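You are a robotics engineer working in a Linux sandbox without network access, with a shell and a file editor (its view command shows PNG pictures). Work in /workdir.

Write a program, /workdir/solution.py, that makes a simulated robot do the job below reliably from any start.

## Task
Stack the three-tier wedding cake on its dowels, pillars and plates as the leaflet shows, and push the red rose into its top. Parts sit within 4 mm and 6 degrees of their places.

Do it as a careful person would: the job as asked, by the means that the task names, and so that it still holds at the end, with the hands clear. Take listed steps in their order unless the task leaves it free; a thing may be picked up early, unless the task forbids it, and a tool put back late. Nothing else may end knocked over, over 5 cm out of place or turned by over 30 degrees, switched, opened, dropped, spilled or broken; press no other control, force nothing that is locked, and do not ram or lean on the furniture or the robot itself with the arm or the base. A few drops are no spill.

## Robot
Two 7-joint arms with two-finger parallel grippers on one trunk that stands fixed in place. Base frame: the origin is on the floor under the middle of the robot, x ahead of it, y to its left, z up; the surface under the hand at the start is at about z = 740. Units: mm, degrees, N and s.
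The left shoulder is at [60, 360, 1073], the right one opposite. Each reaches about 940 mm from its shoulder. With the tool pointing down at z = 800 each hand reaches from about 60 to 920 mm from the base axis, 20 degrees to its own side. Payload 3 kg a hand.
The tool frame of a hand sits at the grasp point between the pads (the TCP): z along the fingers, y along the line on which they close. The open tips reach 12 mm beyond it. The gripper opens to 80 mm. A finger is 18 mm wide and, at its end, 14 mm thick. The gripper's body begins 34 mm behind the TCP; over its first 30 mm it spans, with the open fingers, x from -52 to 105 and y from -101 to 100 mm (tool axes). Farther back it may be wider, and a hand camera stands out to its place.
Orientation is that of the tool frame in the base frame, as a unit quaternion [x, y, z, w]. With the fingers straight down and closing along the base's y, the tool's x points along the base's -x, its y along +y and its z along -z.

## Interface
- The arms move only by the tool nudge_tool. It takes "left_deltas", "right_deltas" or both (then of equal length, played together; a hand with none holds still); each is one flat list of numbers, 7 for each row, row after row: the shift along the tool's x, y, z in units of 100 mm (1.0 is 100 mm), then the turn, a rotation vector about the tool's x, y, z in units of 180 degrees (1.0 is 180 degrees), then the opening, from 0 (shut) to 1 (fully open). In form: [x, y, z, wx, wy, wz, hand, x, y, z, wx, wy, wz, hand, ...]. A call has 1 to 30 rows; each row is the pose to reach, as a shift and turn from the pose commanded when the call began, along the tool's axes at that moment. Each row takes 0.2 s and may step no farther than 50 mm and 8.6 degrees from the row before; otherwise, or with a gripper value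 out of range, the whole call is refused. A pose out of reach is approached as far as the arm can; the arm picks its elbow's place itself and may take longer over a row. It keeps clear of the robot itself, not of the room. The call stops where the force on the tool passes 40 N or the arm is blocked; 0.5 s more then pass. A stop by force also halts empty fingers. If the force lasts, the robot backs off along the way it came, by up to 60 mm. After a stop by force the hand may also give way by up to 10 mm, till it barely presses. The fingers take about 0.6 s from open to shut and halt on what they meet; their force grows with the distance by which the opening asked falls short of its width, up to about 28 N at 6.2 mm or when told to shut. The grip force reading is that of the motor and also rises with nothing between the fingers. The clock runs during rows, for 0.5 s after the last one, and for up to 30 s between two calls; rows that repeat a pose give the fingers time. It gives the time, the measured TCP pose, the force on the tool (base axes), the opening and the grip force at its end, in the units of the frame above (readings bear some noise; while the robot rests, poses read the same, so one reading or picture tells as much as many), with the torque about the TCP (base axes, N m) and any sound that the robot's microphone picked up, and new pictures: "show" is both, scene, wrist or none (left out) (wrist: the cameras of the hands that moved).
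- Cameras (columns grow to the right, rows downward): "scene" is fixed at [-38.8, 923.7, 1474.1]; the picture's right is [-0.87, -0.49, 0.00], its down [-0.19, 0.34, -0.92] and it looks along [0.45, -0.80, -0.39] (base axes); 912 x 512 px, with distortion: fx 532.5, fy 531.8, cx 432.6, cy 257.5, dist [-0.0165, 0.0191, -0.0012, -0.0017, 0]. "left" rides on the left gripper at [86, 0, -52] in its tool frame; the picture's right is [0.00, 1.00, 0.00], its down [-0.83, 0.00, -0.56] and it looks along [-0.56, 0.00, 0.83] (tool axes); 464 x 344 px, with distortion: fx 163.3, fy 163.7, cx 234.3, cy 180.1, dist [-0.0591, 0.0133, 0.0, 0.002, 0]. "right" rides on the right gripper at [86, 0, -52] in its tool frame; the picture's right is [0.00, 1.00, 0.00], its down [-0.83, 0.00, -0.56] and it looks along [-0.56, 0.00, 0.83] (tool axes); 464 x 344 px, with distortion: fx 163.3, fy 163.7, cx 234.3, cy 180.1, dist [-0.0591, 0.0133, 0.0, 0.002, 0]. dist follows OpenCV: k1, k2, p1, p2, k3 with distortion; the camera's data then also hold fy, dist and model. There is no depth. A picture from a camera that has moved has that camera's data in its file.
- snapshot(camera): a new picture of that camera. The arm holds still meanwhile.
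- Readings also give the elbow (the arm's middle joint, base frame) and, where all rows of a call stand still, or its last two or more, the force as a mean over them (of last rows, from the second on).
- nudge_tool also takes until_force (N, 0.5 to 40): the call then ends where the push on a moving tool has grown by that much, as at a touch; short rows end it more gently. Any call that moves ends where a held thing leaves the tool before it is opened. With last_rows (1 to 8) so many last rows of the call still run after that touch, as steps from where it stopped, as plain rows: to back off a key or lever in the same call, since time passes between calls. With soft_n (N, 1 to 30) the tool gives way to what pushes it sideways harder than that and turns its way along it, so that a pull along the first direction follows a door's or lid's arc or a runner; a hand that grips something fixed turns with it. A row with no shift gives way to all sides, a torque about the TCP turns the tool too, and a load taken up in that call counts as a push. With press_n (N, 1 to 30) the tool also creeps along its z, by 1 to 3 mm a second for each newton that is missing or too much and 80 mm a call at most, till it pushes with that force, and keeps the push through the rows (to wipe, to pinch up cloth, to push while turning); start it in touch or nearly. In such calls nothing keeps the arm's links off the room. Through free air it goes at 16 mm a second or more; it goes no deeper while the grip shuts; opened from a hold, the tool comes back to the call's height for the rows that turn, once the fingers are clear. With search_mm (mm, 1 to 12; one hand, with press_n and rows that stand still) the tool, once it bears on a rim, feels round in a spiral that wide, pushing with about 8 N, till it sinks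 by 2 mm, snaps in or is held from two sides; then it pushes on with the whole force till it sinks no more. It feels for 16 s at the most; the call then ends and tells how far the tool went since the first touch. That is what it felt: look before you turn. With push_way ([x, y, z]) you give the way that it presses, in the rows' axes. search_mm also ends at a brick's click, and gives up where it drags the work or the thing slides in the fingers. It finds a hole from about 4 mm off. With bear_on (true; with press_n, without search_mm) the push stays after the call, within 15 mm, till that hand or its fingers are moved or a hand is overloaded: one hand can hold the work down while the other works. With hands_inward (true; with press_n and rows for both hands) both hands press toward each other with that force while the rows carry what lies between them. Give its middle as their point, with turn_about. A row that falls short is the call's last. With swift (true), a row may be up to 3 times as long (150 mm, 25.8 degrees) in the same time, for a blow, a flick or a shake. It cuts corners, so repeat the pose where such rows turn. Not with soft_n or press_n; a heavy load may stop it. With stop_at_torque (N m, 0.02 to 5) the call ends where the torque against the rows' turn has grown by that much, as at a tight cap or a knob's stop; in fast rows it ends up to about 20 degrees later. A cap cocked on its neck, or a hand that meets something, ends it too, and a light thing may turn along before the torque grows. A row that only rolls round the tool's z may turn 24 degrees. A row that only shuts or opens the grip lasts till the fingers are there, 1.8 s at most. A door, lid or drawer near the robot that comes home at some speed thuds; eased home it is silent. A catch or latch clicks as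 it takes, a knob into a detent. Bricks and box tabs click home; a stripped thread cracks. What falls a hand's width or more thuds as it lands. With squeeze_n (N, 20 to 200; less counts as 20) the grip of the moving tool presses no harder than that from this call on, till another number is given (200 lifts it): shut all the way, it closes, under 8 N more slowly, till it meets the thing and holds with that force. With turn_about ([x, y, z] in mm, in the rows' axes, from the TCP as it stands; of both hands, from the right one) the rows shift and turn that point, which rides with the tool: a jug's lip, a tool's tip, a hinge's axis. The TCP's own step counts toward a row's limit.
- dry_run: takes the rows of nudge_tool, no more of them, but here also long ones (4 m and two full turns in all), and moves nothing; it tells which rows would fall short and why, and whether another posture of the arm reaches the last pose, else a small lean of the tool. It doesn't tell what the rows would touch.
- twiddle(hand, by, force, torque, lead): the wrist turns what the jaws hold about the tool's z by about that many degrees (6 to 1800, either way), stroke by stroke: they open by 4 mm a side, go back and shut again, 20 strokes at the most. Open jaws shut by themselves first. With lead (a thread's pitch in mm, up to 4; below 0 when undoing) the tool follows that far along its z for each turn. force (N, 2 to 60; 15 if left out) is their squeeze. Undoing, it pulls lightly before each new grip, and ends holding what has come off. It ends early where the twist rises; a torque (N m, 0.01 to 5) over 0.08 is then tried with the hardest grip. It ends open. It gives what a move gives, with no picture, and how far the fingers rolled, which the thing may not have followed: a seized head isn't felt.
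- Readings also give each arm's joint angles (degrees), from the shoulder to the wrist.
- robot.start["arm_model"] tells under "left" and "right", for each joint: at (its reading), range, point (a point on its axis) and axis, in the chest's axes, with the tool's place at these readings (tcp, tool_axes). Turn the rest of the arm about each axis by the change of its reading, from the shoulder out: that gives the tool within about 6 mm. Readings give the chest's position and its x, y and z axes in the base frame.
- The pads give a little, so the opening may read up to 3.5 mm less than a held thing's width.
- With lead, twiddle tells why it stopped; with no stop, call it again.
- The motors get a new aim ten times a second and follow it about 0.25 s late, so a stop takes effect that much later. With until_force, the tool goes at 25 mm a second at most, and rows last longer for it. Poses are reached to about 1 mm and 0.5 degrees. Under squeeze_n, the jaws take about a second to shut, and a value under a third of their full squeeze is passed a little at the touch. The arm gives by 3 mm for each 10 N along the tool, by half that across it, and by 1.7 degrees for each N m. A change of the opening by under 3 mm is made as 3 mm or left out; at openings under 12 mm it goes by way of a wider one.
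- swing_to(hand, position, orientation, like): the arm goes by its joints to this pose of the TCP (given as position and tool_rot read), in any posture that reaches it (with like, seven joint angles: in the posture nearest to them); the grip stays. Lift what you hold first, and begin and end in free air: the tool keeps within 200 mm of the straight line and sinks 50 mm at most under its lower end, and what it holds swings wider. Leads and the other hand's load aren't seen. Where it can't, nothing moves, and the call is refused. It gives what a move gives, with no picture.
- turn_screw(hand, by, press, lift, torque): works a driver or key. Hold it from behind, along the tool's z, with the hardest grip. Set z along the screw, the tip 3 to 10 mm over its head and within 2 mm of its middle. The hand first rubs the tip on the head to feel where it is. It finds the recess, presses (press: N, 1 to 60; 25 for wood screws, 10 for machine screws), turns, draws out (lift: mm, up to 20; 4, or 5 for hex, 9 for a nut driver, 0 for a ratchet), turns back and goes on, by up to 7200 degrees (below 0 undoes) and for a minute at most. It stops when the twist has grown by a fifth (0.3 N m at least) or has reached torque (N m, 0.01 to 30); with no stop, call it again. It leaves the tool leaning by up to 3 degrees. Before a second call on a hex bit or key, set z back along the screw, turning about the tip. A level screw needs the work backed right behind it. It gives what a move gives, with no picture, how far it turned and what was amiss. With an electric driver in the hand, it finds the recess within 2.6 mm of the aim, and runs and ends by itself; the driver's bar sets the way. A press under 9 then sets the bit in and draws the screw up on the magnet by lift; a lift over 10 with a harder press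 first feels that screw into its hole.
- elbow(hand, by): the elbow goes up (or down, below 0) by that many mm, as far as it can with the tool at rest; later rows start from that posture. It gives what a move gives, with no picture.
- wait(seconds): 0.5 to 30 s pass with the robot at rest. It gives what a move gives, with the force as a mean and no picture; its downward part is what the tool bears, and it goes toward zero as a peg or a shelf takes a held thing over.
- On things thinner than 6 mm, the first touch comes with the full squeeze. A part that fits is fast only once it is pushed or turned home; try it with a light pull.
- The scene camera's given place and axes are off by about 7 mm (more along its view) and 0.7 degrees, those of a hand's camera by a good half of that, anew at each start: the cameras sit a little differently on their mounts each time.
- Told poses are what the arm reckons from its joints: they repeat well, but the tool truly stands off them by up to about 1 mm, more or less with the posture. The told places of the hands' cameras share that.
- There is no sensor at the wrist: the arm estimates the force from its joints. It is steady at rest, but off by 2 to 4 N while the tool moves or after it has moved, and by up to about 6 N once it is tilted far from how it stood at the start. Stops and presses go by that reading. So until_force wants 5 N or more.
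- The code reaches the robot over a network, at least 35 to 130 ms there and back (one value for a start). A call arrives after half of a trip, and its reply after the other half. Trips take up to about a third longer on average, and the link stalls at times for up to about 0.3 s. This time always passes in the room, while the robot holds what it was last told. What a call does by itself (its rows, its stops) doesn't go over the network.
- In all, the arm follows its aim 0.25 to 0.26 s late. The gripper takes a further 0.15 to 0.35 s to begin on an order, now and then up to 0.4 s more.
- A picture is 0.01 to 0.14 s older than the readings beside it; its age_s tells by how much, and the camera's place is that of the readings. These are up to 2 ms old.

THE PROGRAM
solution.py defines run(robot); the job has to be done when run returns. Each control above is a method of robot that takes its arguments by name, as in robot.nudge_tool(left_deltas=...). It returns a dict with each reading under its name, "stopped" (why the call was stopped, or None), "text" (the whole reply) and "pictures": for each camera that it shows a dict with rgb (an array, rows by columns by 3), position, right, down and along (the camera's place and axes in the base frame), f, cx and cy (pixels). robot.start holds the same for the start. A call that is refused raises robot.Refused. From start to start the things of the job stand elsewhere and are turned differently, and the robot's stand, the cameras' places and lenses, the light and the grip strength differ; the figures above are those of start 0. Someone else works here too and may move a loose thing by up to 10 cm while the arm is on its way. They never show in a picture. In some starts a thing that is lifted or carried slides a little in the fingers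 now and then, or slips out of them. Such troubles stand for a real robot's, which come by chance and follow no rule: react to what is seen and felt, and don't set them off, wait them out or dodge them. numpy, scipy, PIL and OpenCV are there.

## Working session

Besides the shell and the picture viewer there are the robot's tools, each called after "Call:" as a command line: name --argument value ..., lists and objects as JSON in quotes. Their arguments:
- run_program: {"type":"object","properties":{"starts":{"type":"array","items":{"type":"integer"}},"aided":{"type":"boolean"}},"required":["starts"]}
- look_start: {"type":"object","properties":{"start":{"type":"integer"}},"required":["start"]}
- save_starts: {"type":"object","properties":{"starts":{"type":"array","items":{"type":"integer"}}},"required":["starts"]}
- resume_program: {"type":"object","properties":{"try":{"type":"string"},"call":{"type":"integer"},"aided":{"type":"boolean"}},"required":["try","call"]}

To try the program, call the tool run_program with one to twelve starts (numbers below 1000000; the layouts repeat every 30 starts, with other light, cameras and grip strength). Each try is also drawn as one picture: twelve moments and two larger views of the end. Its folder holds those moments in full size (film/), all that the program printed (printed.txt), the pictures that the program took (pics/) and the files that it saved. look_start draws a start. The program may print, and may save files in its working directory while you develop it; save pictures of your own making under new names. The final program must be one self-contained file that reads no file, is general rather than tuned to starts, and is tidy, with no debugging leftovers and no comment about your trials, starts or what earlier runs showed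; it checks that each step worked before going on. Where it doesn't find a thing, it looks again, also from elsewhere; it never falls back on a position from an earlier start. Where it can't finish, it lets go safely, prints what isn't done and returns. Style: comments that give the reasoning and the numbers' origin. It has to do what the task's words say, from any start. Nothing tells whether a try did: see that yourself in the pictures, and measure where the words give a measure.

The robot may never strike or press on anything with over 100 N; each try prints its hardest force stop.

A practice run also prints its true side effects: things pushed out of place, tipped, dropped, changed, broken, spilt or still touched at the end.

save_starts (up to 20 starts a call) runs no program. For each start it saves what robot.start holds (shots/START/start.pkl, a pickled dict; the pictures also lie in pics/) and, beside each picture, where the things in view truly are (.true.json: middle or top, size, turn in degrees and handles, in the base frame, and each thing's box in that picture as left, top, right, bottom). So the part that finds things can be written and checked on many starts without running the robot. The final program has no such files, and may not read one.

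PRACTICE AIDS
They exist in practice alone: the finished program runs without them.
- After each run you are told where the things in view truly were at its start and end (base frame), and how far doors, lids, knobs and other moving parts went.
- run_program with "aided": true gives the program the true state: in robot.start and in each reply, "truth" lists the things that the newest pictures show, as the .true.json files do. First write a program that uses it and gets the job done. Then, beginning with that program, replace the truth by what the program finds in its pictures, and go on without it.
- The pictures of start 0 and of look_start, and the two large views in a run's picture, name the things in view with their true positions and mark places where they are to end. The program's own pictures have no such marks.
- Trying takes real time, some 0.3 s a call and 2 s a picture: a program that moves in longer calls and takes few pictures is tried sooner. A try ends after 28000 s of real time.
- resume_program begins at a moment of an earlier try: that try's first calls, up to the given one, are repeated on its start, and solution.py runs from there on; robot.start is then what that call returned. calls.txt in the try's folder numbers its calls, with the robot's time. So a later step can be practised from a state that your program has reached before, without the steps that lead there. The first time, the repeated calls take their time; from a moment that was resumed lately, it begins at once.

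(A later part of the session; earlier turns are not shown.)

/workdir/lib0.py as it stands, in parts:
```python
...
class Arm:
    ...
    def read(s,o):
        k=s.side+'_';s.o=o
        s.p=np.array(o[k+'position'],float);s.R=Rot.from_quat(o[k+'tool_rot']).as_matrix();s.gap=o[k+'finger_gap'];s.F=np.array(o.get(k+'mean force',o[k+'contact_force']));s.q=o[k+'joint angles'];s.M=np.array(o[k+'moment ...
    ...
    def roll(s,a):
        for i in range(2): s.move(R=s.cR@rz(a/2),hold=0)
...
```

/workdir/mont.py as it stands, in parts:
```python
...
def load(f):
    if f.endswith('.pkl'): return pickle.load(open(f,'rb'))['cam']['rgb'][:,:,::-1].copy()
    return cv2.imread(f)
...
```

View /workdir/v/a.png

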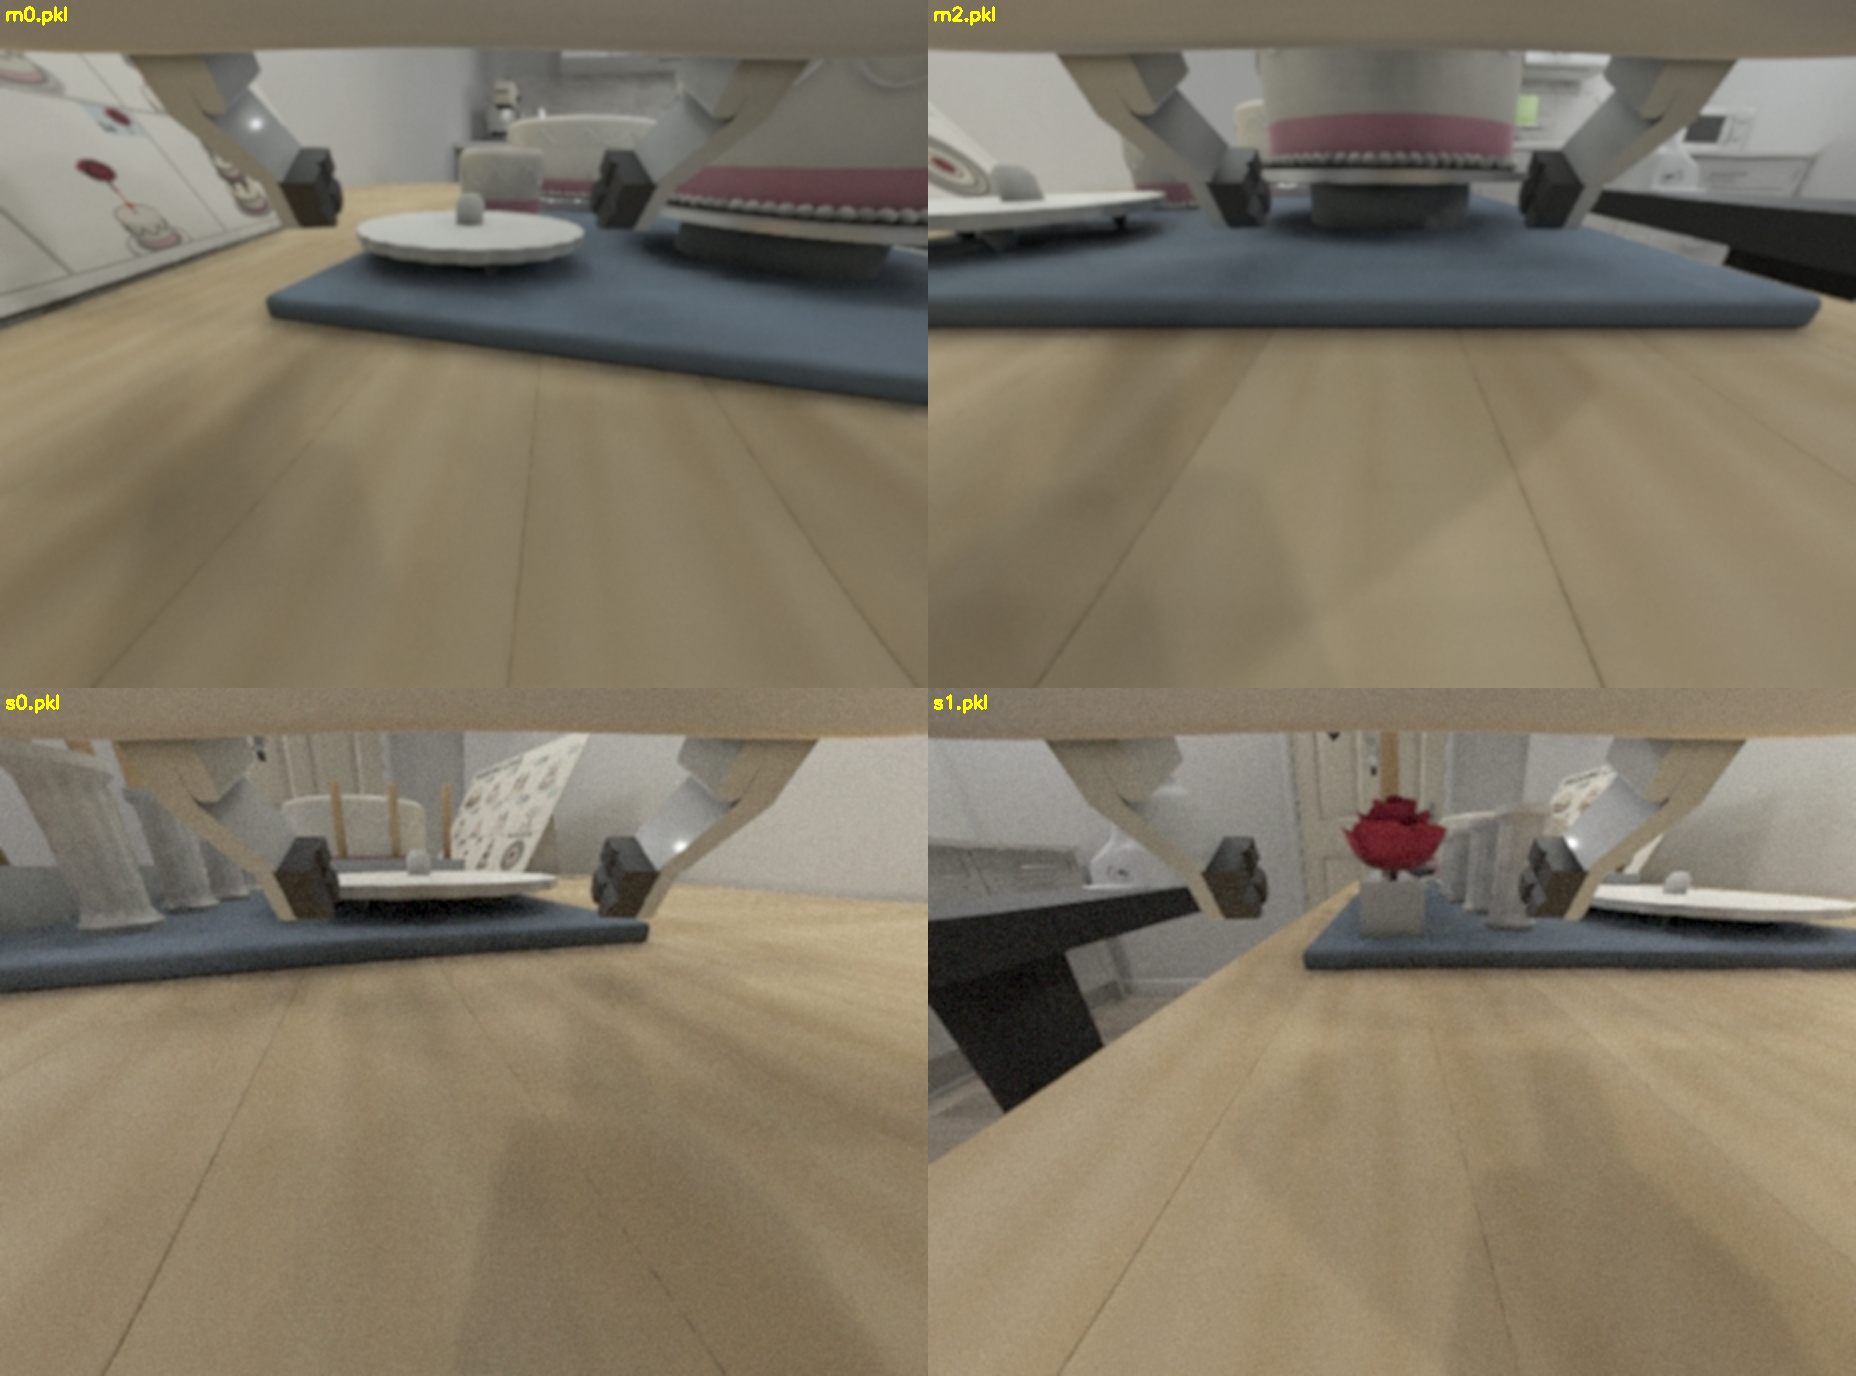

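View /workdir/v/b.png

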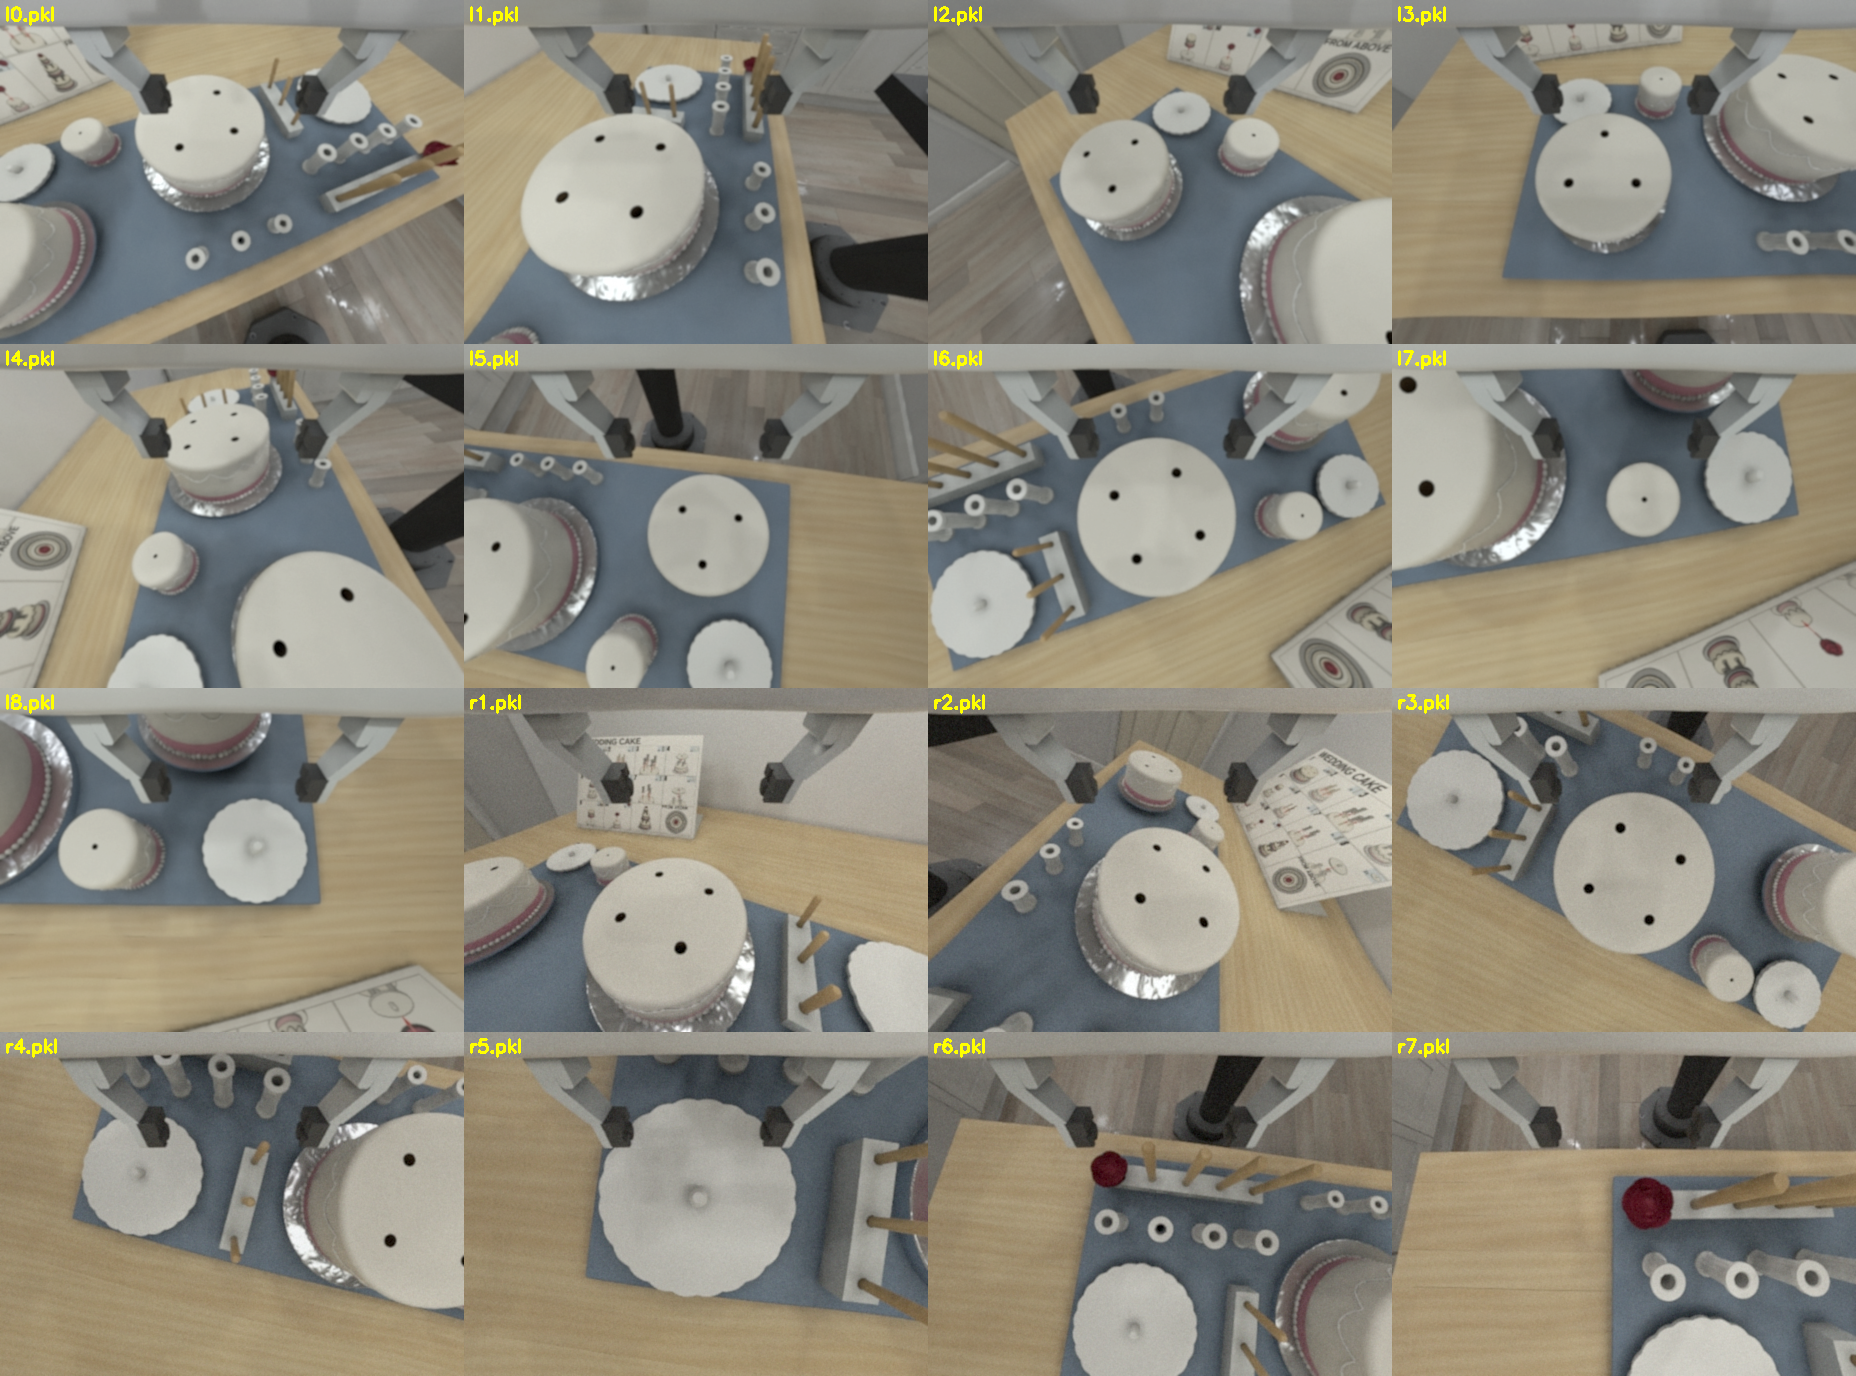

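```bash
cd /workdir; cat > cal0.py <<'E'
import numpy as np,cv2,pickle,glob
from scipy.spatial.transform import Rotation as Rot
from scipy.optimize import least_squares
np.set_printoptions(suppress=True,precision=2,linewidth=200)
class V:
    def __init__(s,f):
        d=pickle.load(open(f,'rb'));s.name=f.split('/')[-1][:-4];c=s.c=d['cam'];s.o=d['o'];s.rgb=c['rgb']
        s.p0=np.array(c['position']);s.R0=np.array([c['right'],c['down'],c['along']]).T
        s.K=np.array([[c['f'],0,c['cx']],[0,c['fy'],c['cy']],[0,0,1]]);s.D=np.array(c['dist'],float);s.m=np.zeros(6)
    def pose(s,m=None):
        m=s.m if m is None else m
        return s.p0+s.R0@m[:3],s.R0@Rot.from_rotvec(np.radians(m[3:6])).as_matrix()
    def proj(s,P,m=None):
        p,R=s.pose(m);Q=(np.atleast_2d(P)-p)@R;x,y=Q[:,0]/Q[:,2],Q[:,1]/Q[:,2];r=x*x+y*y;k1,k2,p1,p2,k3=s.D
        g=1+k1*r+k2*r*r+k3*r**3
        return np.c_[(x*g+2*p1*x*y+p2*(r+2*x*x))*s.K[0,0]+s.K[0,2],(y*g+p1*(r+2*y*y)+2*p2*x*y)*s.K[1,1]+s.K[1,2]]
    def ray(s,uv,m=None):
        p,R=s.pose(m);n=cv2.undistortPointsIter(np.array(uv,float).reshape(-1,1,2),s.K,s.D,None,None,(3,30,1e-9))[:,0]
        d=np.c_[n,np.ones(len(n))]@R.T;return p,d/np.linalg.norm(d,axis=1)[:,None]
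    def atz(s,uv,z):
        p,d=s.ray(uv);return p+d*((z-p[2])/d[:,2])[:,None]
def dots(rgb):
    g=cv2.GaussianBlur(rgb.astype(np.float32).mean(2),(0,0),.6)
    bg=cv2.morphologyEx(g,cv2.MORPH_CLOSE,cv2.getStructuringElement(cv2.MORPH_ELLIPSE,(25,25)))
    r=g/bg;n,lab,st,ce=cv2.connectedComponentsWithStats((r<.55).astype(np.uint8));out=[]
    for i in range(1,n):
        x,y,w,h,a=st[i]
        if a<5 or a>500 or x<4 or y<4 or x+w>460 or y+h>340: continue
        sl=np.s_[y-4:y+h+4,x-4:x+w+4];m=(lab[sl]==i).astype(np.uint8)
        m2=cv2.dilate(m,np.ones((5,5)))>0;ring=(cv2.dilate(m,np.ones((9,9)))>0)&~m2
        b=g[sl][ring]
        if b.std()>.08*b.mean() or g[sl][m>0].min()>.35*b.mean(): continue
        w_=np.clip(.9-g[sl]/np.median(b),0,.7)*m2;yy,xx=np.mgrid[sl]
        out.append(((w_*xx).sum()/w_.sum(),(w_*yy).sum()/w_.sum(),a))
    return np.array(out).reshape(-1,3)
H0=np.array([[795+a,50+b,842] for a in(-35,35) for b in(-35,35)]+[[700+35*np.cos(t),320+35*np.sin(t),844] for t in np.radians([0,120,240])]+[[870,220,800]],float)
def calib(vs,H=H0,fix=False,verbose=True):
    obs=[]
    for v in vs:
        for d in dots(v.rgb):
            e=np.linalg.norm(v.proj(H)-d[:2],axis=1);j=e.argmin()
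            if e[j]<14: obs.append((v,j,d[:2]))
    def f(x):
        P=H if fix else x[6:].reshape(-1,3)
        return np.r_[np.concatenate([v.proj(P[j],x[:6])[0]-u for v,j,u in obs]),x[:3]/40,x[3:6]/4,(x[6:]-H.ravel())/500]
    r=least_squares(f,np.r_[np.zeros(6),H.ravel()],loss='soft_l1',f_scale=.5)
    for v in vs:v.m=r.x[:6]
    if verbose:
        res=r.fun[:2*len(obs)]
        print('n',len(obs),'rms',res.std(),'mount',r.x[:6],'sd',np.sqrt(np.diag(np.linalg.inv(r.jac.T@r.jac)))[:6]*res.std());print(r.x[6:].reshape(-1,3))
    return r.x[:6],r.x[6:].reshape(-1,3)
if __name__=='__main__':
    for pat in('l?','r?'):
        calib([V(f) for f in sorted(glob.glob(f'runs/004_start3/{pat}.pkl'))])
E
python3 cal0.py; python3 -c "
import pickle
for s in range(6):
    d=pickle.load(open(f'shots/{s}/start.pkl','rb'))
    for k in('left','right'):
        p=d['pictures'][k];print(p['f'],p['fy'],p['cx'],p['cy'],p['dist'],p['position']-d[k+'_position'],p['along'])
"
```

```text
n 31 rms 0.1449219100825937 mount [ 3.55  1.78 -0.17  0.42 -0.31  0.09] sd [0.08 0.14 0.2  0.05 0.02 0.02]
[[758.6   12.29 841.19]
 [758.76  85.79 841.14]
 [832.25  12.22 841.  ]
 [832.24  85.86 841.22]
 [734.76 318.99 843.35]
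 [683.76 348.73 842.78]
 [683.7  289.6  842.99]
 [870.   220.   800.  ]]
n 16 rms 0.09318200979720212 mount [ 2.51  1.99  1.72 -0.24  0.19  0.38] sd [0.18 0.24 0.32 0.1  0.05 0.03]
[[757.01  13.   841.97]
 [756.95  86.65 841.9 ]
 [830.5   13.2  841.85]
 [830.79  87.04 841.36]
 [735.   320.   844.  ]
 [682.5  350.31 844.  ]
 [682.5  289.69 844.  ]
 [870.   220.   800.  ]]
163.3 163.7 234.3 180.1 [-0.0591  0.0133  0.      0.002   0.    ] [-86.3  -0.3  51.4] [ 5.625e-01  1.000e-04 -8.268e-01]
163.3 163.7 234.3 180.1 [-0.0591  0.0133  0.      0.002   0.    ] [-86.8  -0.1  51.7] [ 5.618e-01  1.000e-04 -8.272e-01]
163.3 163.7 234.3 180.1 [-0.0591  0.0133  0.      0.002   0.    ] [-86.9  -0.2  51.3] [ 5.624e-01  1.000e-04 -8.268e-01]
163.3 163.7 234.3 180.1 [-0.0591  0.0133  0.      0.002   0.    ] [-87.    0.3  51.1] [ 0.5633 -0.001  -0.8263]
163.3 163.7 234.3 180.1 [-0.0591  0.0133  0.      0.002   0.    ] [-86.5   0.9  51.6] [ 0.5612  0.001  -0.8276]
163.3 163.7 234.3 180.1 [-0.0591  0.0133  0.      0.002   0.    ] [-86.1   0.5  51.5] [ 0.5615  0.0011 -0.8275]
163.3 163.7 234.3 180.1 [-0.0591  0.0133  0.      0.002   0.    ] [-86.   -0.6  51. ] [ 5.620e-01  4.000e-04 -8.272e-01]
163.3 163.7 234.3 180.1 [-0.0591  0.0133  0.      0.002   0.    ] [-86.7  -0.6  51.1] [ 5.622e-01  7.000e-04 -8.271e-01]
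163.3 163.7 234.3 180.1 [-0.0591  0.0133  0.      0.002   0.    ] [-87.   -0.7  51.2] [ 5.654e-01  3.000e-04 -8.247e-01]
163.3 163.7 234.3 180.1 [-0.0591  0.0133  0.      0.002   0.    ] [-86.9   0.1  51.1] [ 0.5643  0.0009 -0.8256]
163.3 163.7 234.3 180.1 [-0.0591  0.0133  0.      0.002   0.    ] [-85.9  -0.7  51.6] [ 5.616e-01 -5.000e-04 -8.275e-01]
163.3 163.7 234.3 180.1 [-0.0591  0.0133  0.      0.002   0.    ] [-86.9  -0.3  51.5] [ 5.611e-01 -2.000e-04 -8.277e-01]
```

```bash
cd /workdir; cat > meas.py <<'E'
from cal0 import *
from scipy.ndimage import map_coordinates
D='runs/004_start3/'
VS={f.split('/')[-1][:-4]:V(f) for f in glob.glob(D+'*.pkl')}
ml,_=calib([VS[k] for k in VS if k[0]=='l'],verbose=False);mr,_=calib([VS[k] for k in VS if k[0]=='r'],verbose=False)
for k,v in VS.items(): v.m=ml if k[0] in'lm' else mr
def circ(c,n=90): t=np.linspace(0,2*np.pi,n,endpoint=False);return np.c_[c[0]+c[3]*np.cos(t),c[1]+c[3]*np.sin(t),np.full(n,c[2])]
def fitc(names,c,sign=1,w=3,fixz=False):
    c=np.array(c,float)
    for it in range(3):
        E=[]
        for k in names:
            v=VS[k];g=cv2.GaussianBlur(v.rgb.astype(np.float32).mean(2),(0,0),.7)
            u=v.proj(circ(c));t=np.roll(u,1,0)-np.roll(u,-1,0);n=np.c_[t[:,1],-t[:,0]];n/=np.linalg.norm(n,axis=1)[:,None];n*=np.sign((n*(u-u.mean(0))).sum())
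            s=np.arange(-w,w+.01,.1);P=u[:,None]+s[None,:,None]*n[:,None];I=map_coordinates(g,[P[...,1],P[...,0]],order=3)
            G=-sign*np.gradient(I,axis=1)*10;j=G.argmax(1);ok=(j>0)&(j<len(s)-1)&(G.max(1)>5)
            E.append((v,P[np.arange(len(j)),j][ok]))
        def f(x):
            return np.r_[np.concatenate([np.linalg.norm(v.atz(u,x[2])[:,:2]-x[:2],axis=1)-x[3] for v,u in E]),(x[2]-c[2])*(100 if fixz else .01)]
        r=least_squares(f,c,loss='cauchy',f_scale=.5);c=r.x
    print(names,c,'mad',np.median(abs(r.fun)).round(2),len(r.fun));return c
def ortho(k,c,ax,w,h,s=10):
    """picture resampled on the vertical plane through c, across the view"""
    v=VS[k] if isinstance(k,str) else k;c=np.array(c,float);p,_=v.pose();d=c-p;d[2]=0;d/=np.linalg.norm(d);e=np.array([d[1],-d[0],0])
    X,Z=np.meshgrid(np.arange(-w,w,1/s),np.arange(h,-h,-1/s));P=c+X.reshape(-1,1)*e+Z.reshape(-1,1)*[0,0,1]
    u=v.proj(P).reshape(*X.shape,2).astype(np.float32);im=cv2.remap(v.rgb[:,:,::-1],u[...,0],u[...,1],cv2.INTER_CUBIC)
    im=(255*(im/255.)**.6).astype(np.uint8)
    for z in range(int(np.ceil((c[2]-h)/5))*5,int(c[2]+h),5):
        y=int((c[2]+h-z)*s);cv2.line(im,(0,y),(25,y),(0,255,255));
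        if z%10==0: cv2.putText(im,str(z),(27,y+4),0,.45,(0,0,255))
        for x in range(-int(w//10)*10,int(w),10): cv2.circle(im,(int((x+w)*s),y),1,(0,255,0),-1)
    print(k,'cam',p,'e',e);return im
if __name__=='__main__':
    for k in('l0','l3','l6','l8'):
        v=VS[k];R=Rot.from_quat(v.o['left_tool_rot']).as_matrix();print(R.T@(v.p0-v.o['left_position']),(R.T@v.R0).round(4).ravel()*100)
    fitc(['r3','r4','r5','r6'],[829,-255,767,81])
    fitc(['l7','l8','l2','l5'],[870,349,765,54])
    fitc(['l7','l8','l2','l4'],[870,219,800,33])
    fitc(['l6','l1','l0'],[795,49,838,90])
    fitc(['l5','l3','l2'],[700,319,840,62])
    fitc(['r6','r7','r0'],[696,-301,810,13],w=2);fitc(['r6','r7','r0'],[696,-301,810,6.5],-1,w=2)
    fitc(['l0','l1','l3'],[630,109,795,10.5],w=2);fitc(['l0','l1','l3'],[630,109,795,5],-1,w=2)
    fitc(['l6','l1','l0','l7'],[758.7,85.8,841.2,6],-1,w=2,fixz=True)
    fitc(['l5','l3','l4'],[734.8,319,843.2,5],-1,w=2,fixz=True)
    fitc(['l7','l8','l4'],[870,219,800,2],-1,w=2)
    a=ortho('m0',[870,349,770],0,75,25);b=ortho('m2',[700,319,775],0,100,30,7.5);c=ortho('s0',[829,-255,770],0,100,25,7.5);d=ortho('s1',[630,-320,790],0,37.5,35,10);e=ortho('m0',[870,219,785],0,37.5,35,10)
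    cv2.imwrite('v/a.png',np.vstack([a,b,c]));cv2.imwrite('v/b.png',np.hstack([d,e]))
E
python3 meas.py
```

```text
[ 85.54  -0.99 -51.53] [  0.26 -82.75 -56.15 100.     0.25   0.08   0.07 -56.14  82.75]
[ 85.65  -0.72 -51.43] [  0.18 -82.78 -56.1  100.     0.2    0.05   0.07 -56.1   82.78]
[ 86.66   0.27 -50.76] [  0.12 -82.61 -56.34 100.     0.09   0.05   0.01 -56.34  82.63]
[ 86.55   1.04 -50.8 ] [  0.13 -82.65 -56.3  100.     0.22  -0.11   0.21 -56.3   82.65]
['r3', 'r4', 'r5', 'r6'] [ 829.3  -254.82  765.64   81.87] mad 0.44 322
['l7', 'l8', 'l2', 'l5'] [870.64 347.13 769.91  54.78] mad 1.59 38
['l7', 'l8', 'l2', 'l4'] [868.08 222.27 799.44  33.48] mad 1.53 55
['l6', 'l1', 'l0'] [795.24  49.01 838.77  89.07] mad 0.23 260
['l5', 'l3', 'l2'] [700.7  319.18 839.63  63.18] mad 0.18 259
['r6', 'r7', 'r0'] [ 695.92 -300.88  809.62   14.29] mad 0.24 271
['r6', 'r7', 'r0'] [ 695.97 -301.01  809.13    6.12] mad 0.22 271
['l0', 'l1', 'l3'] [630.49 108.89 793.9   11.81] mad 0.09 271
['l0', 'l1', 'l3'] [630.52 109.1  793.38   4.52] mad 0.08 271
['l6', 'l1', 'l0', 'l7'] [758.81  85.74 841.2    5.35] mad 0.28 361
['l5', 'l3', 'l4'] [734.79 319.14 843.2    3.88] mad 0.19 271Traceback (most recent call last):
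  File "/workdir/meas.py", line 45, in <module>
    fitc(['l7','l8','l4'],[870,219,800,2],-1,w=2)
    ~~~~^^^^^^^^^^^^^^^^^^^^^^^^^^^^^^^^^^^^^^^^^
  File "/workdir/meas.py", line 20, in fitc
    r=least_squares(f,c,loss='cauchy',f_scale=.5);c=r.x
    return func(*args, **kwargs)
    vector_fun = VectorFunction(
        fun_wrapped,
    ...<6 lines>...
        workers=workers
    )
    self._update_fun()
    ~~~~~~~~~~~~~~~~^^
    self.f = self.fun_wrapped(xp_copy(self.x))
             ~~~~~~~~~~~~~~~~^^^^^^^^^^^^^^^^^
    return np.atleast_1d(self.fun(x))
                         ~~~~~~~~^^^
    return self.f(x, *self.args, **self.kwargs)
           ~~~~~~^^^^^^^^^^^^^^^^^^^^^^^^^^^^^^
  File "/workdir/meas.py", line 19, in f
    return np.r_[np.concatenate([np.linalg.norm(v.atz(u,x[2])[:,:2]-x[:2],axis=1)-x[3] for v,u in E]),(x[2]-c[2])*(100 if fixz else .01)]
                                                ~~~~~^^^^^^^^
  File "/workdir/cal0.py", line 21, in atz
    p,d=s.ray(uv);return p+d*((z-p[2])/d[:,2])[:,None]
        ~~~~~^^^^
  File "/workdir/cal0.py", line 18, in ray
    p,R=s.pose(m);n=cv2.undistortPointsIter(np.array(uv,float).reshape(-1,1,2),s.K,s.D,None,None,(3,30,1e-9))[:,0]
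                    ~~~~~~~~~~~~~~~~~~~~~~~^^^^^^^^^^^^^^^^^^^^^^^^^^^^^^^^^^^^^^^^^^^^^^^^^^^^^^^^^^^^^^^^^^
cv2.error: OpenCV(4.12.0) /io/opencv/modules/calib3d/src/undistort.dispatch.cpp:347: error: (-215:Assertion failed) CV_IS_MAT(_src) && CV_IS_MAT(_dst) && (_src->rows == 1 || _src->cols == 1) && (_dst->rows == 1 || _dst->cols == 1) && _src->cols + _src->rows - 1 == _dst->rows + _dst->cols - 1 && (CV_MAT_TYPE(_src->type) == CV_32FC2 || CV_MAT_TYPE(_src->type) == CV_64FC2) && (CV_MAT_TYPE(_dst->type) == CV_32FC2 || CV_MAT_TYPE(_dst->type) == CV_64FC2) in function 'cvUndistortPointsInternal'
```

View /workdir/v/a.png

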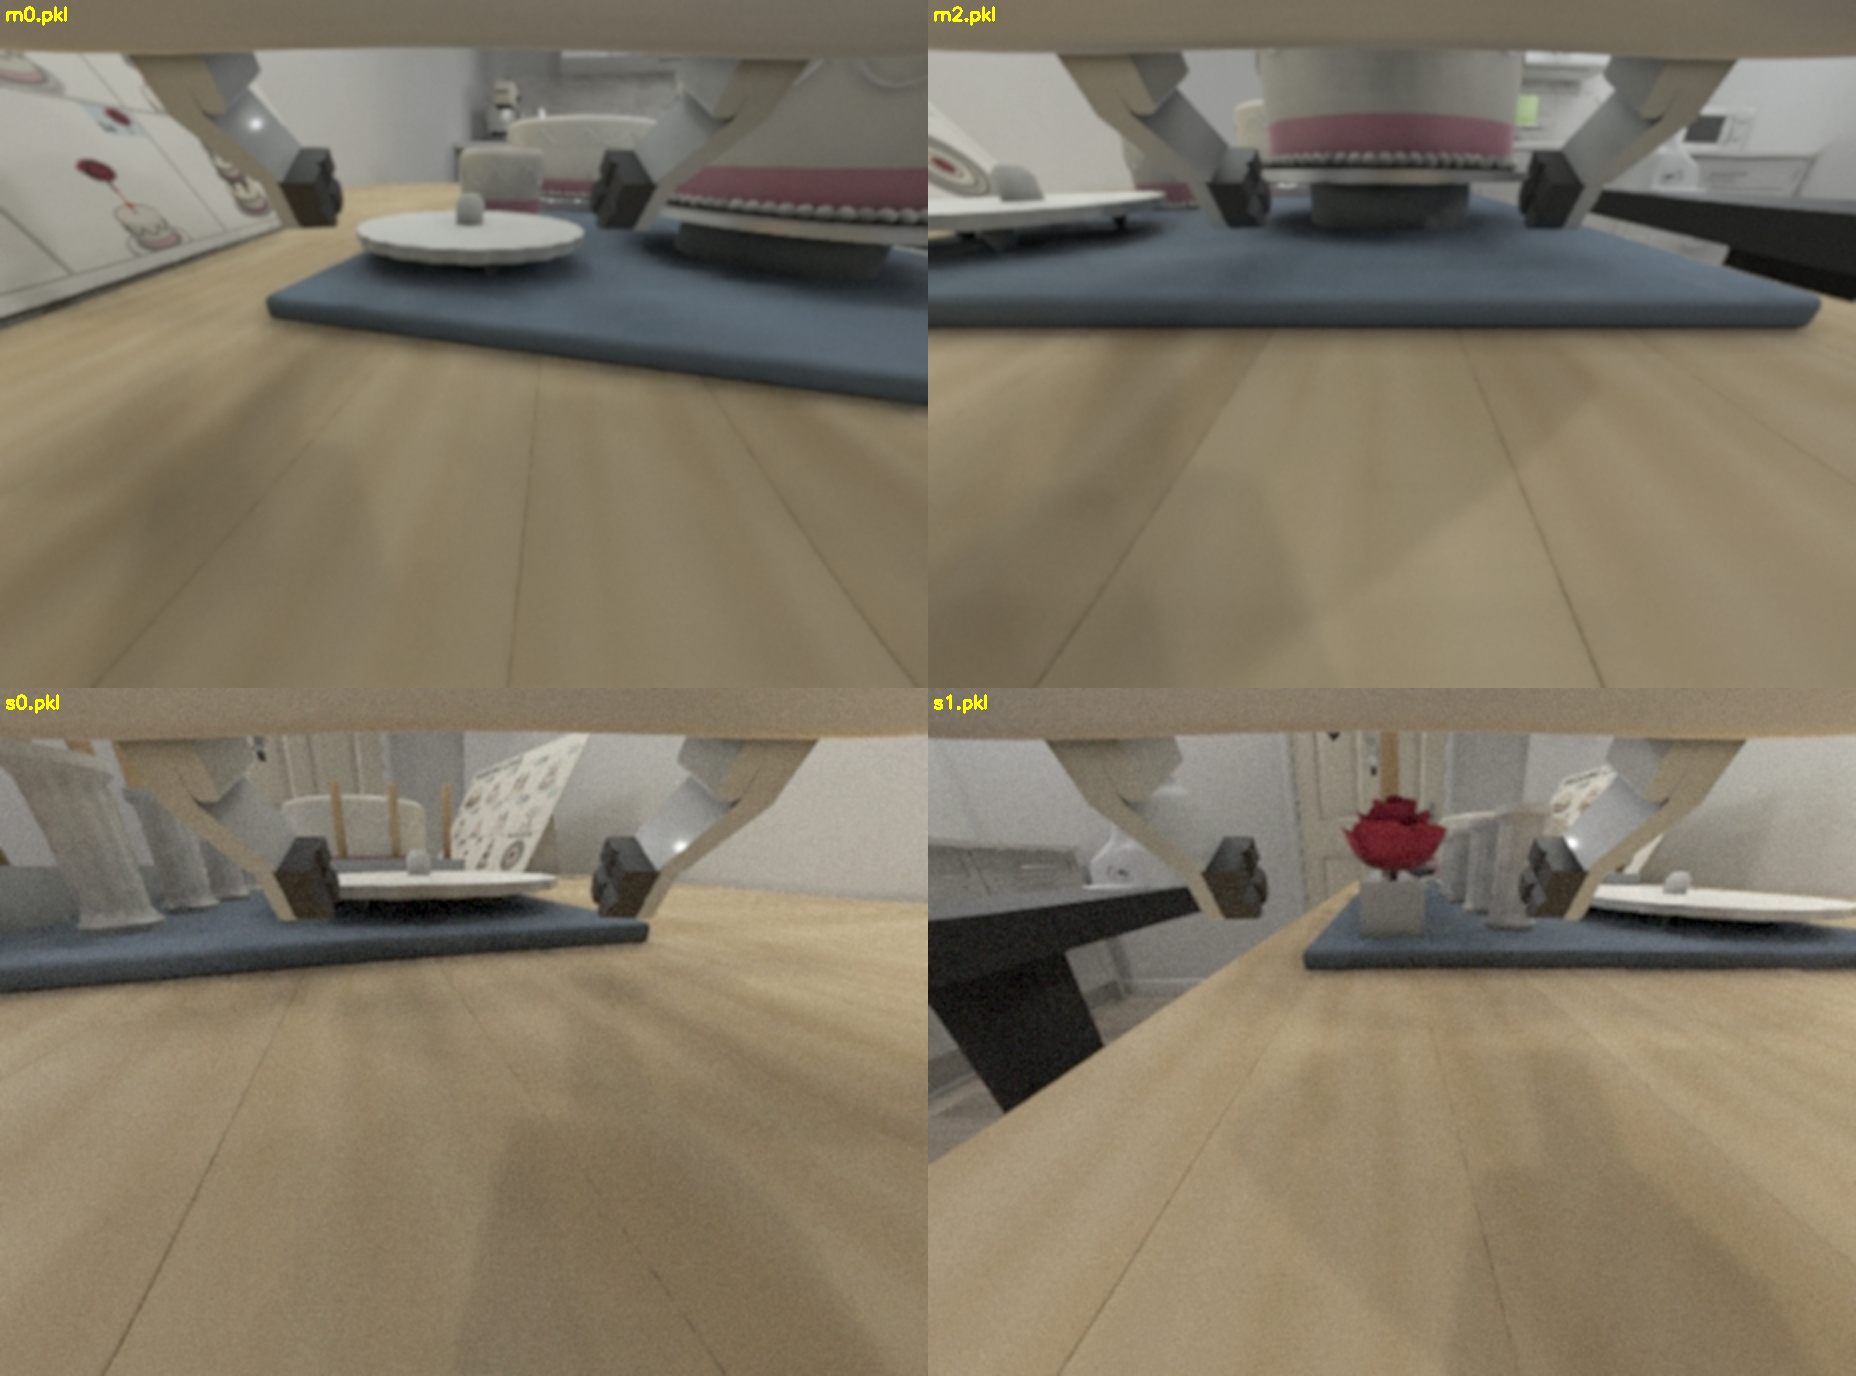

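View /workdir/v/b.png

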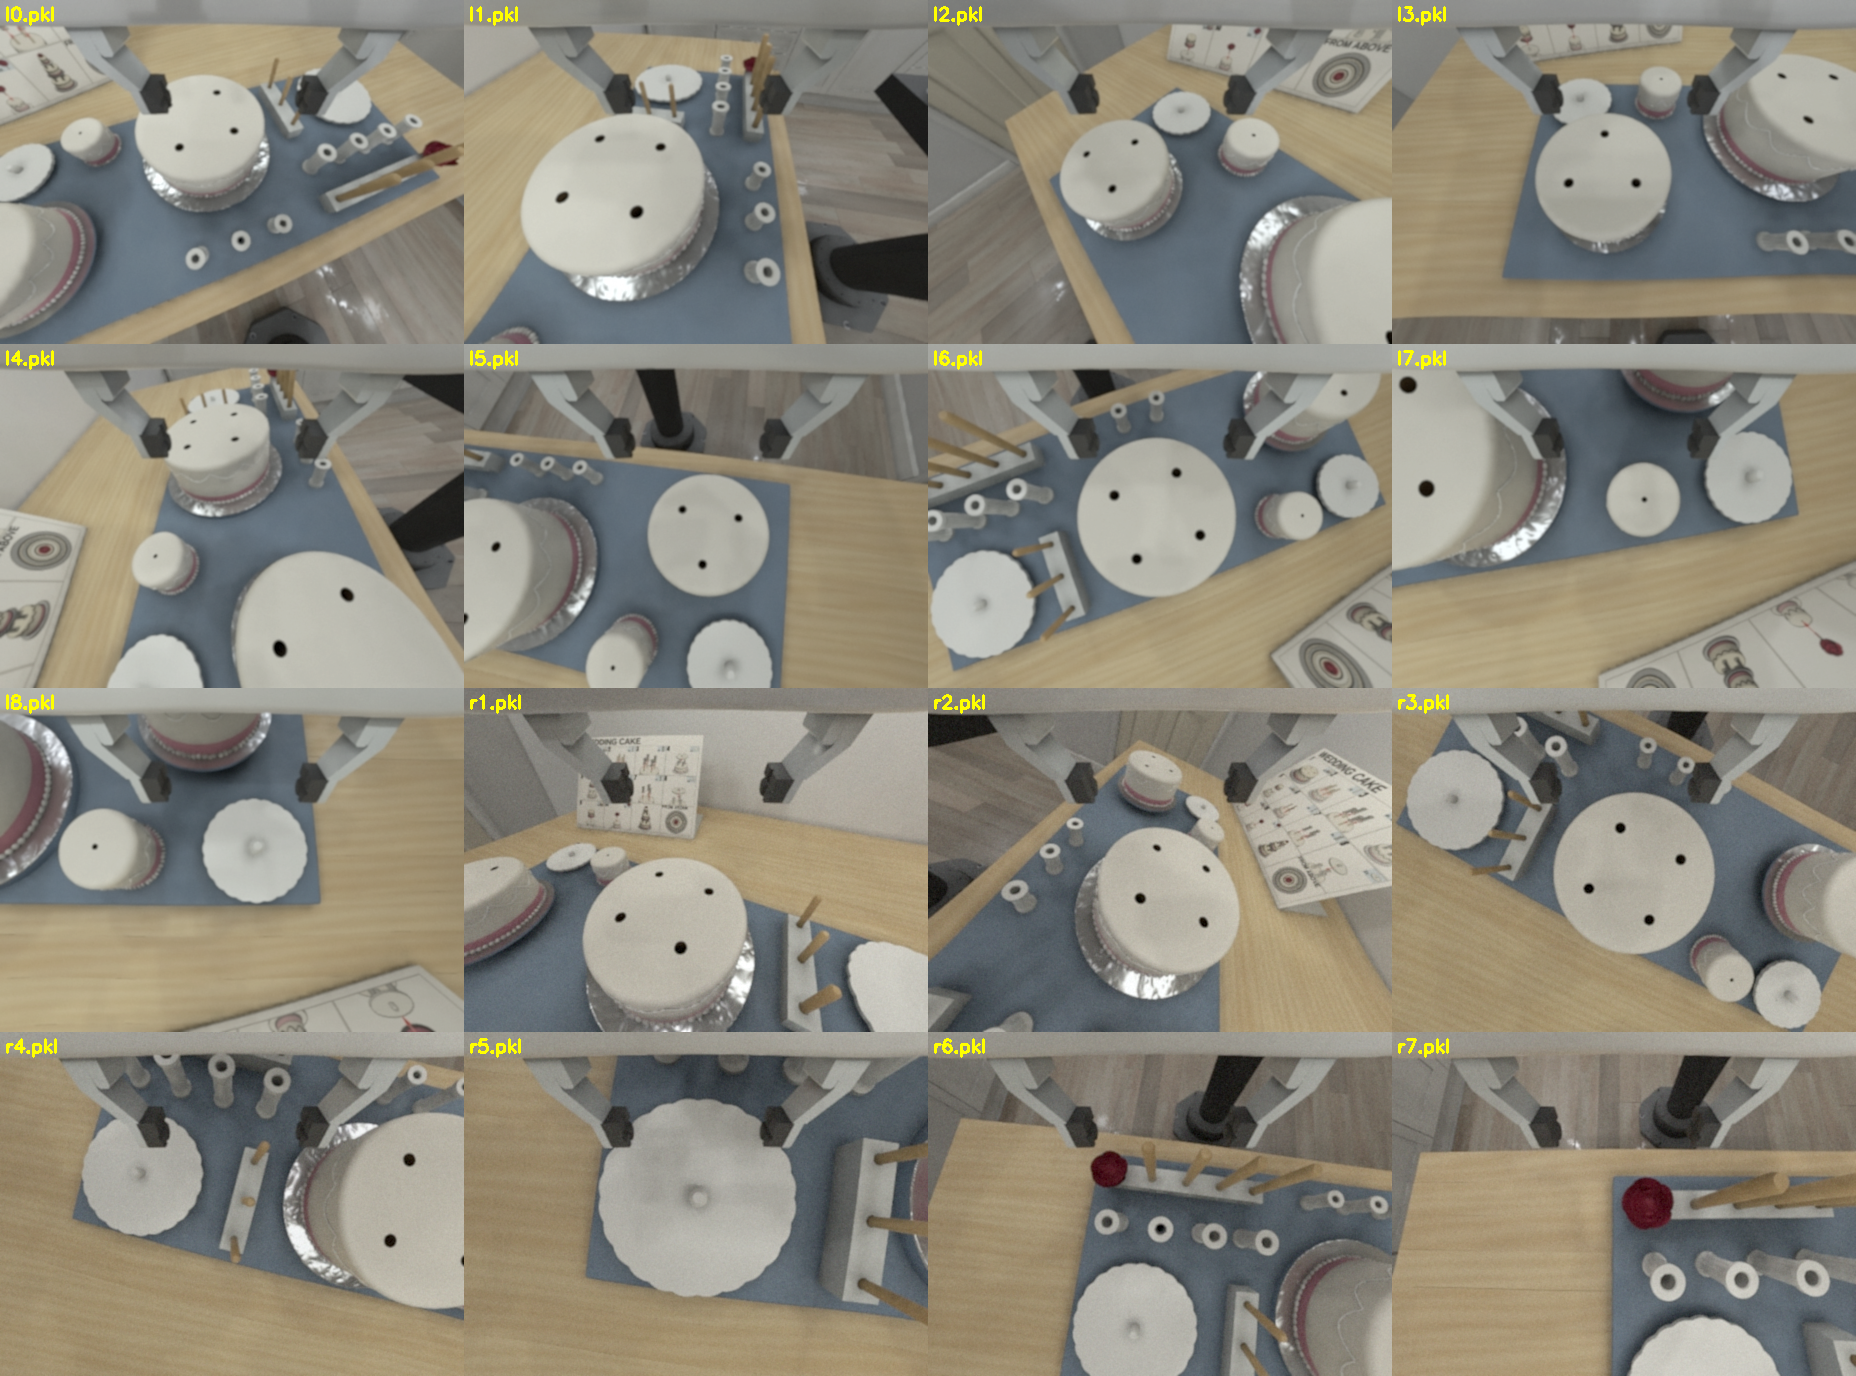

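```bash
cd /workdir; rm v/*.png; python3 - <<'E'
import re
s=open('meas.py').read()
s=s.replace("g=cv2.GaussianBlur(v.rgb.astype(np.float32).mean(2),(0,0),.7)","g=cv2.GaussianBlur(((v.rgb.astype(np.float32)/255)**2.2).mean(2)*255,(0,0),.7)").replace("E.append((v,","if ok.any(): E.append((v,").replace("G.max(1)>5","G.max(1)>3")
s=s[:s.index("if __name__")]+'''if __name__=='__main__':
    for k in sorted(VS):
        v=VS[k];sd='left' if k[0] in 'lm' else 'right';R=Rot.from_quat(v.o[sd+'_tool_rot']).as_matrix();print(k,v.p0-v.o[sd+'_position']-R@[86,0,-51.3],np.degrees(Rot.from_matrix(v.R0@(R@np.array([[0,-.8269,-.5623],[1,0,0],[0,-.5623,.8269]])).T).as_rotvec()),v.o[sd+'_position'])
    fitc(['r3','r4','r5','r6'],[829,-255,767,81])
    fitc(['l7','l8','l2','l5'],[870,354,764,54],w=6)
    fitc(['l7','l8'],[870,219,797,32],w=5)
    fitc(['l6','l1','l0'],[795,49,838,90])
    fitc(['l5','l3','l2'],[700,319,840,62])
    fitc(['r6','r7','r0'],[696,-301,810,13],w=2);fitc(['r6','r7','r0'],[696,-301,810,6.5],-1,w=2)
    fitc(['l0','l1','l3'],[630,109,795,10.5],w=2);fitc(['l0','l1','l3'],[630,109,795,5],-1,w=2)
    fitc(['l6','l1','l0','l7'],[758.7,85.8,841.2,6],-1,w=2,fixz=True)
    fitc(['l5','l3','l4'],[734.8,319,843.2,5],-1,w=2,fixz=True)
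    a=ortho('m0',[870,354,770],0,75,22);b=ortho('m2',[700,319,775],0,100,25,7.5);c=ortho('s0',[829,-255,770],0,100,22,7.5);d=ortho('s1',[630,-320,790],0,37.5,30,10);e=ortho('m0',[870,219,785],0,37.5,30,10)
    cv2.imwrite('v/a.png',cv2.resize(np.vstack([a,b,c,np.hstack([d,e])]),None,fx=.8,fy=.8,interpolation=cv2.INTER_AREA))
'''
open('meas.py','w').write(s)
E
python3 meas.py
```

```text
l0 [ 0.12 -1.1   0.15] [0.01 0.06 0.15] [711.5, 34.5, 954.1]
l1 [ 0.48 -0.27  0.03] [0.03 0.05 0.15] [714.7, 35.9, 928.5]
l2 [ 0.27 -0.99 -0.19] [0.01 0.03 0.07] [745.8, 267.7, 931.6]
l3 [ 0.36 -0.72  0.07] [-0.02  0.09  0.11] [715.8, 300.7, 914.2]
l4 [ 0.54 -0.48 -0.16] [0.06 0.05 0.1 ] [748.9, 215.0, 928.7]
l5 [ 0.97 -0.65  0.06] [0.09 0.04 0.  ] [658.0, 305.7, 932.3]
l6 [ 0.7  -0.54 -0.14] [-0.    0.08  0.06] [754.7, 67.3, 932.5]
l7 [ 0.48 -0.89  0.01] [0.08 0.01 0.16] [828.2, 227.9, 859.0]
l8 [ 0.7  -1.05 -0.22] [0.08 0.04 0.11] [834.0, 350.7, 846.5]
m0 [ 0.4  -0.13 -0.59] [0.05 0.02 0.11] [845.6, 438.4, 788.3]
m1 [ 0.67  0.07 -0.36] [0.06 0.09 0.09] [759.6, 429.6, 773.4]
m2 [ 0.37  0.17 -0.46] [0.05 0.11 0.08] [699.9, 419.9, 773.2]
r0 [-0.85 -0.52 -0.04] [-0.06  0.04  0.09] [713.3, -160.5, 933.6]
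r1 [-0.85 -1.05 -0.37] [0.08 0.07 0.13] [789.6, 12.1, 980.4]
r2 [-0.29 -0.75 -0.17] [-0.01  0.05  0.08] [733.4, 30.5, 956.6]
r3 [-0.42 -0.43 -0.14] [-0.02  0.01  0.17] [743.3, 10.5, 928.7]
r4 [-0.07 -0.4  -0.12] [-0.01  0.01  0.04] [789.1, -141.3, 889.2]
r5 [ 0.09 -0.35  0.14] [-0.02  0.04  0.08] [788.1, -261.2, 809.1]
r6 [-0.08 -0.63  0.04] [0.02 0.05 0.2 ] [635.2, -247.5, 916.7]
r7 [-0.02 -0.29 -0.1 ] [-0.02  0.11  0.11] [593.8, -335.4, 867.0]
s0 [-0.35 -1.14 -0.36] [0.02 0.02 0.1 ] [825.9, -373.0, 772.8]
s1 [-0.1  -0.97 -0.36] [-0.03  0.04  0.07] [629.5, -389.1, 783.1]
['r3', 'r4', 'r5', 'r6'] [ 829.33 -254.78  765.91   81.38] mad 0.45 321
['l7', 'l8', 'l2', 'l5'] [860.68 374.09 764.46  53.67] mad 0.35 327
['l7', 'l8'] [865.73 237.37 809.58  31.32] mad 0.1 125
['l6', 'l1', 'l0'] [795.3   49.07 838.75  88.74] mad 0.23 259
['l5', 'l3', 'l2'] [700.64 319.2  839.57  62.85] mad 0.19 261
['r6', 'r7', 'r0'] [ 695.92 -300.91  809.65   14.03] mad 0.22 271
['r6', 'r7', 'r0'] [ 695.89 -300.97  809.23    6.65] mad 0.23 271
['l0', 'l1', 'l3'] [630.48 108.89 793.86  11.52] mad 0.09 271
['l0', 'l1', 'l3'] [630.54 109.07 793.47   5.17] mad 0.12 271
['l6', 'l1', 'l0', 'l7'] [758.8   85.72 841.2    6.1 ] mad 0.12 361
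['l5', 'l3', 'l4'] [734.81 319.06 843.2    4.61] mad 0.1 271
m0 cam [823.4  535.23 791.26] e [-0.97 -0.25  0.  ]
m2 cam [703.66 519.59 775.67] e [-1.    0.02  0.  ]
s0 cam [ 797.99 -467.92  775.04] e [ 0.99 -0.14  0.  ]
s1 cam [ 626.79 -487.79  785.06] e [ 1.   -0.02  0.  ]
m0 cam [823.4  535.23 791.26] e [-0.99 -0.15  0.  ]
```

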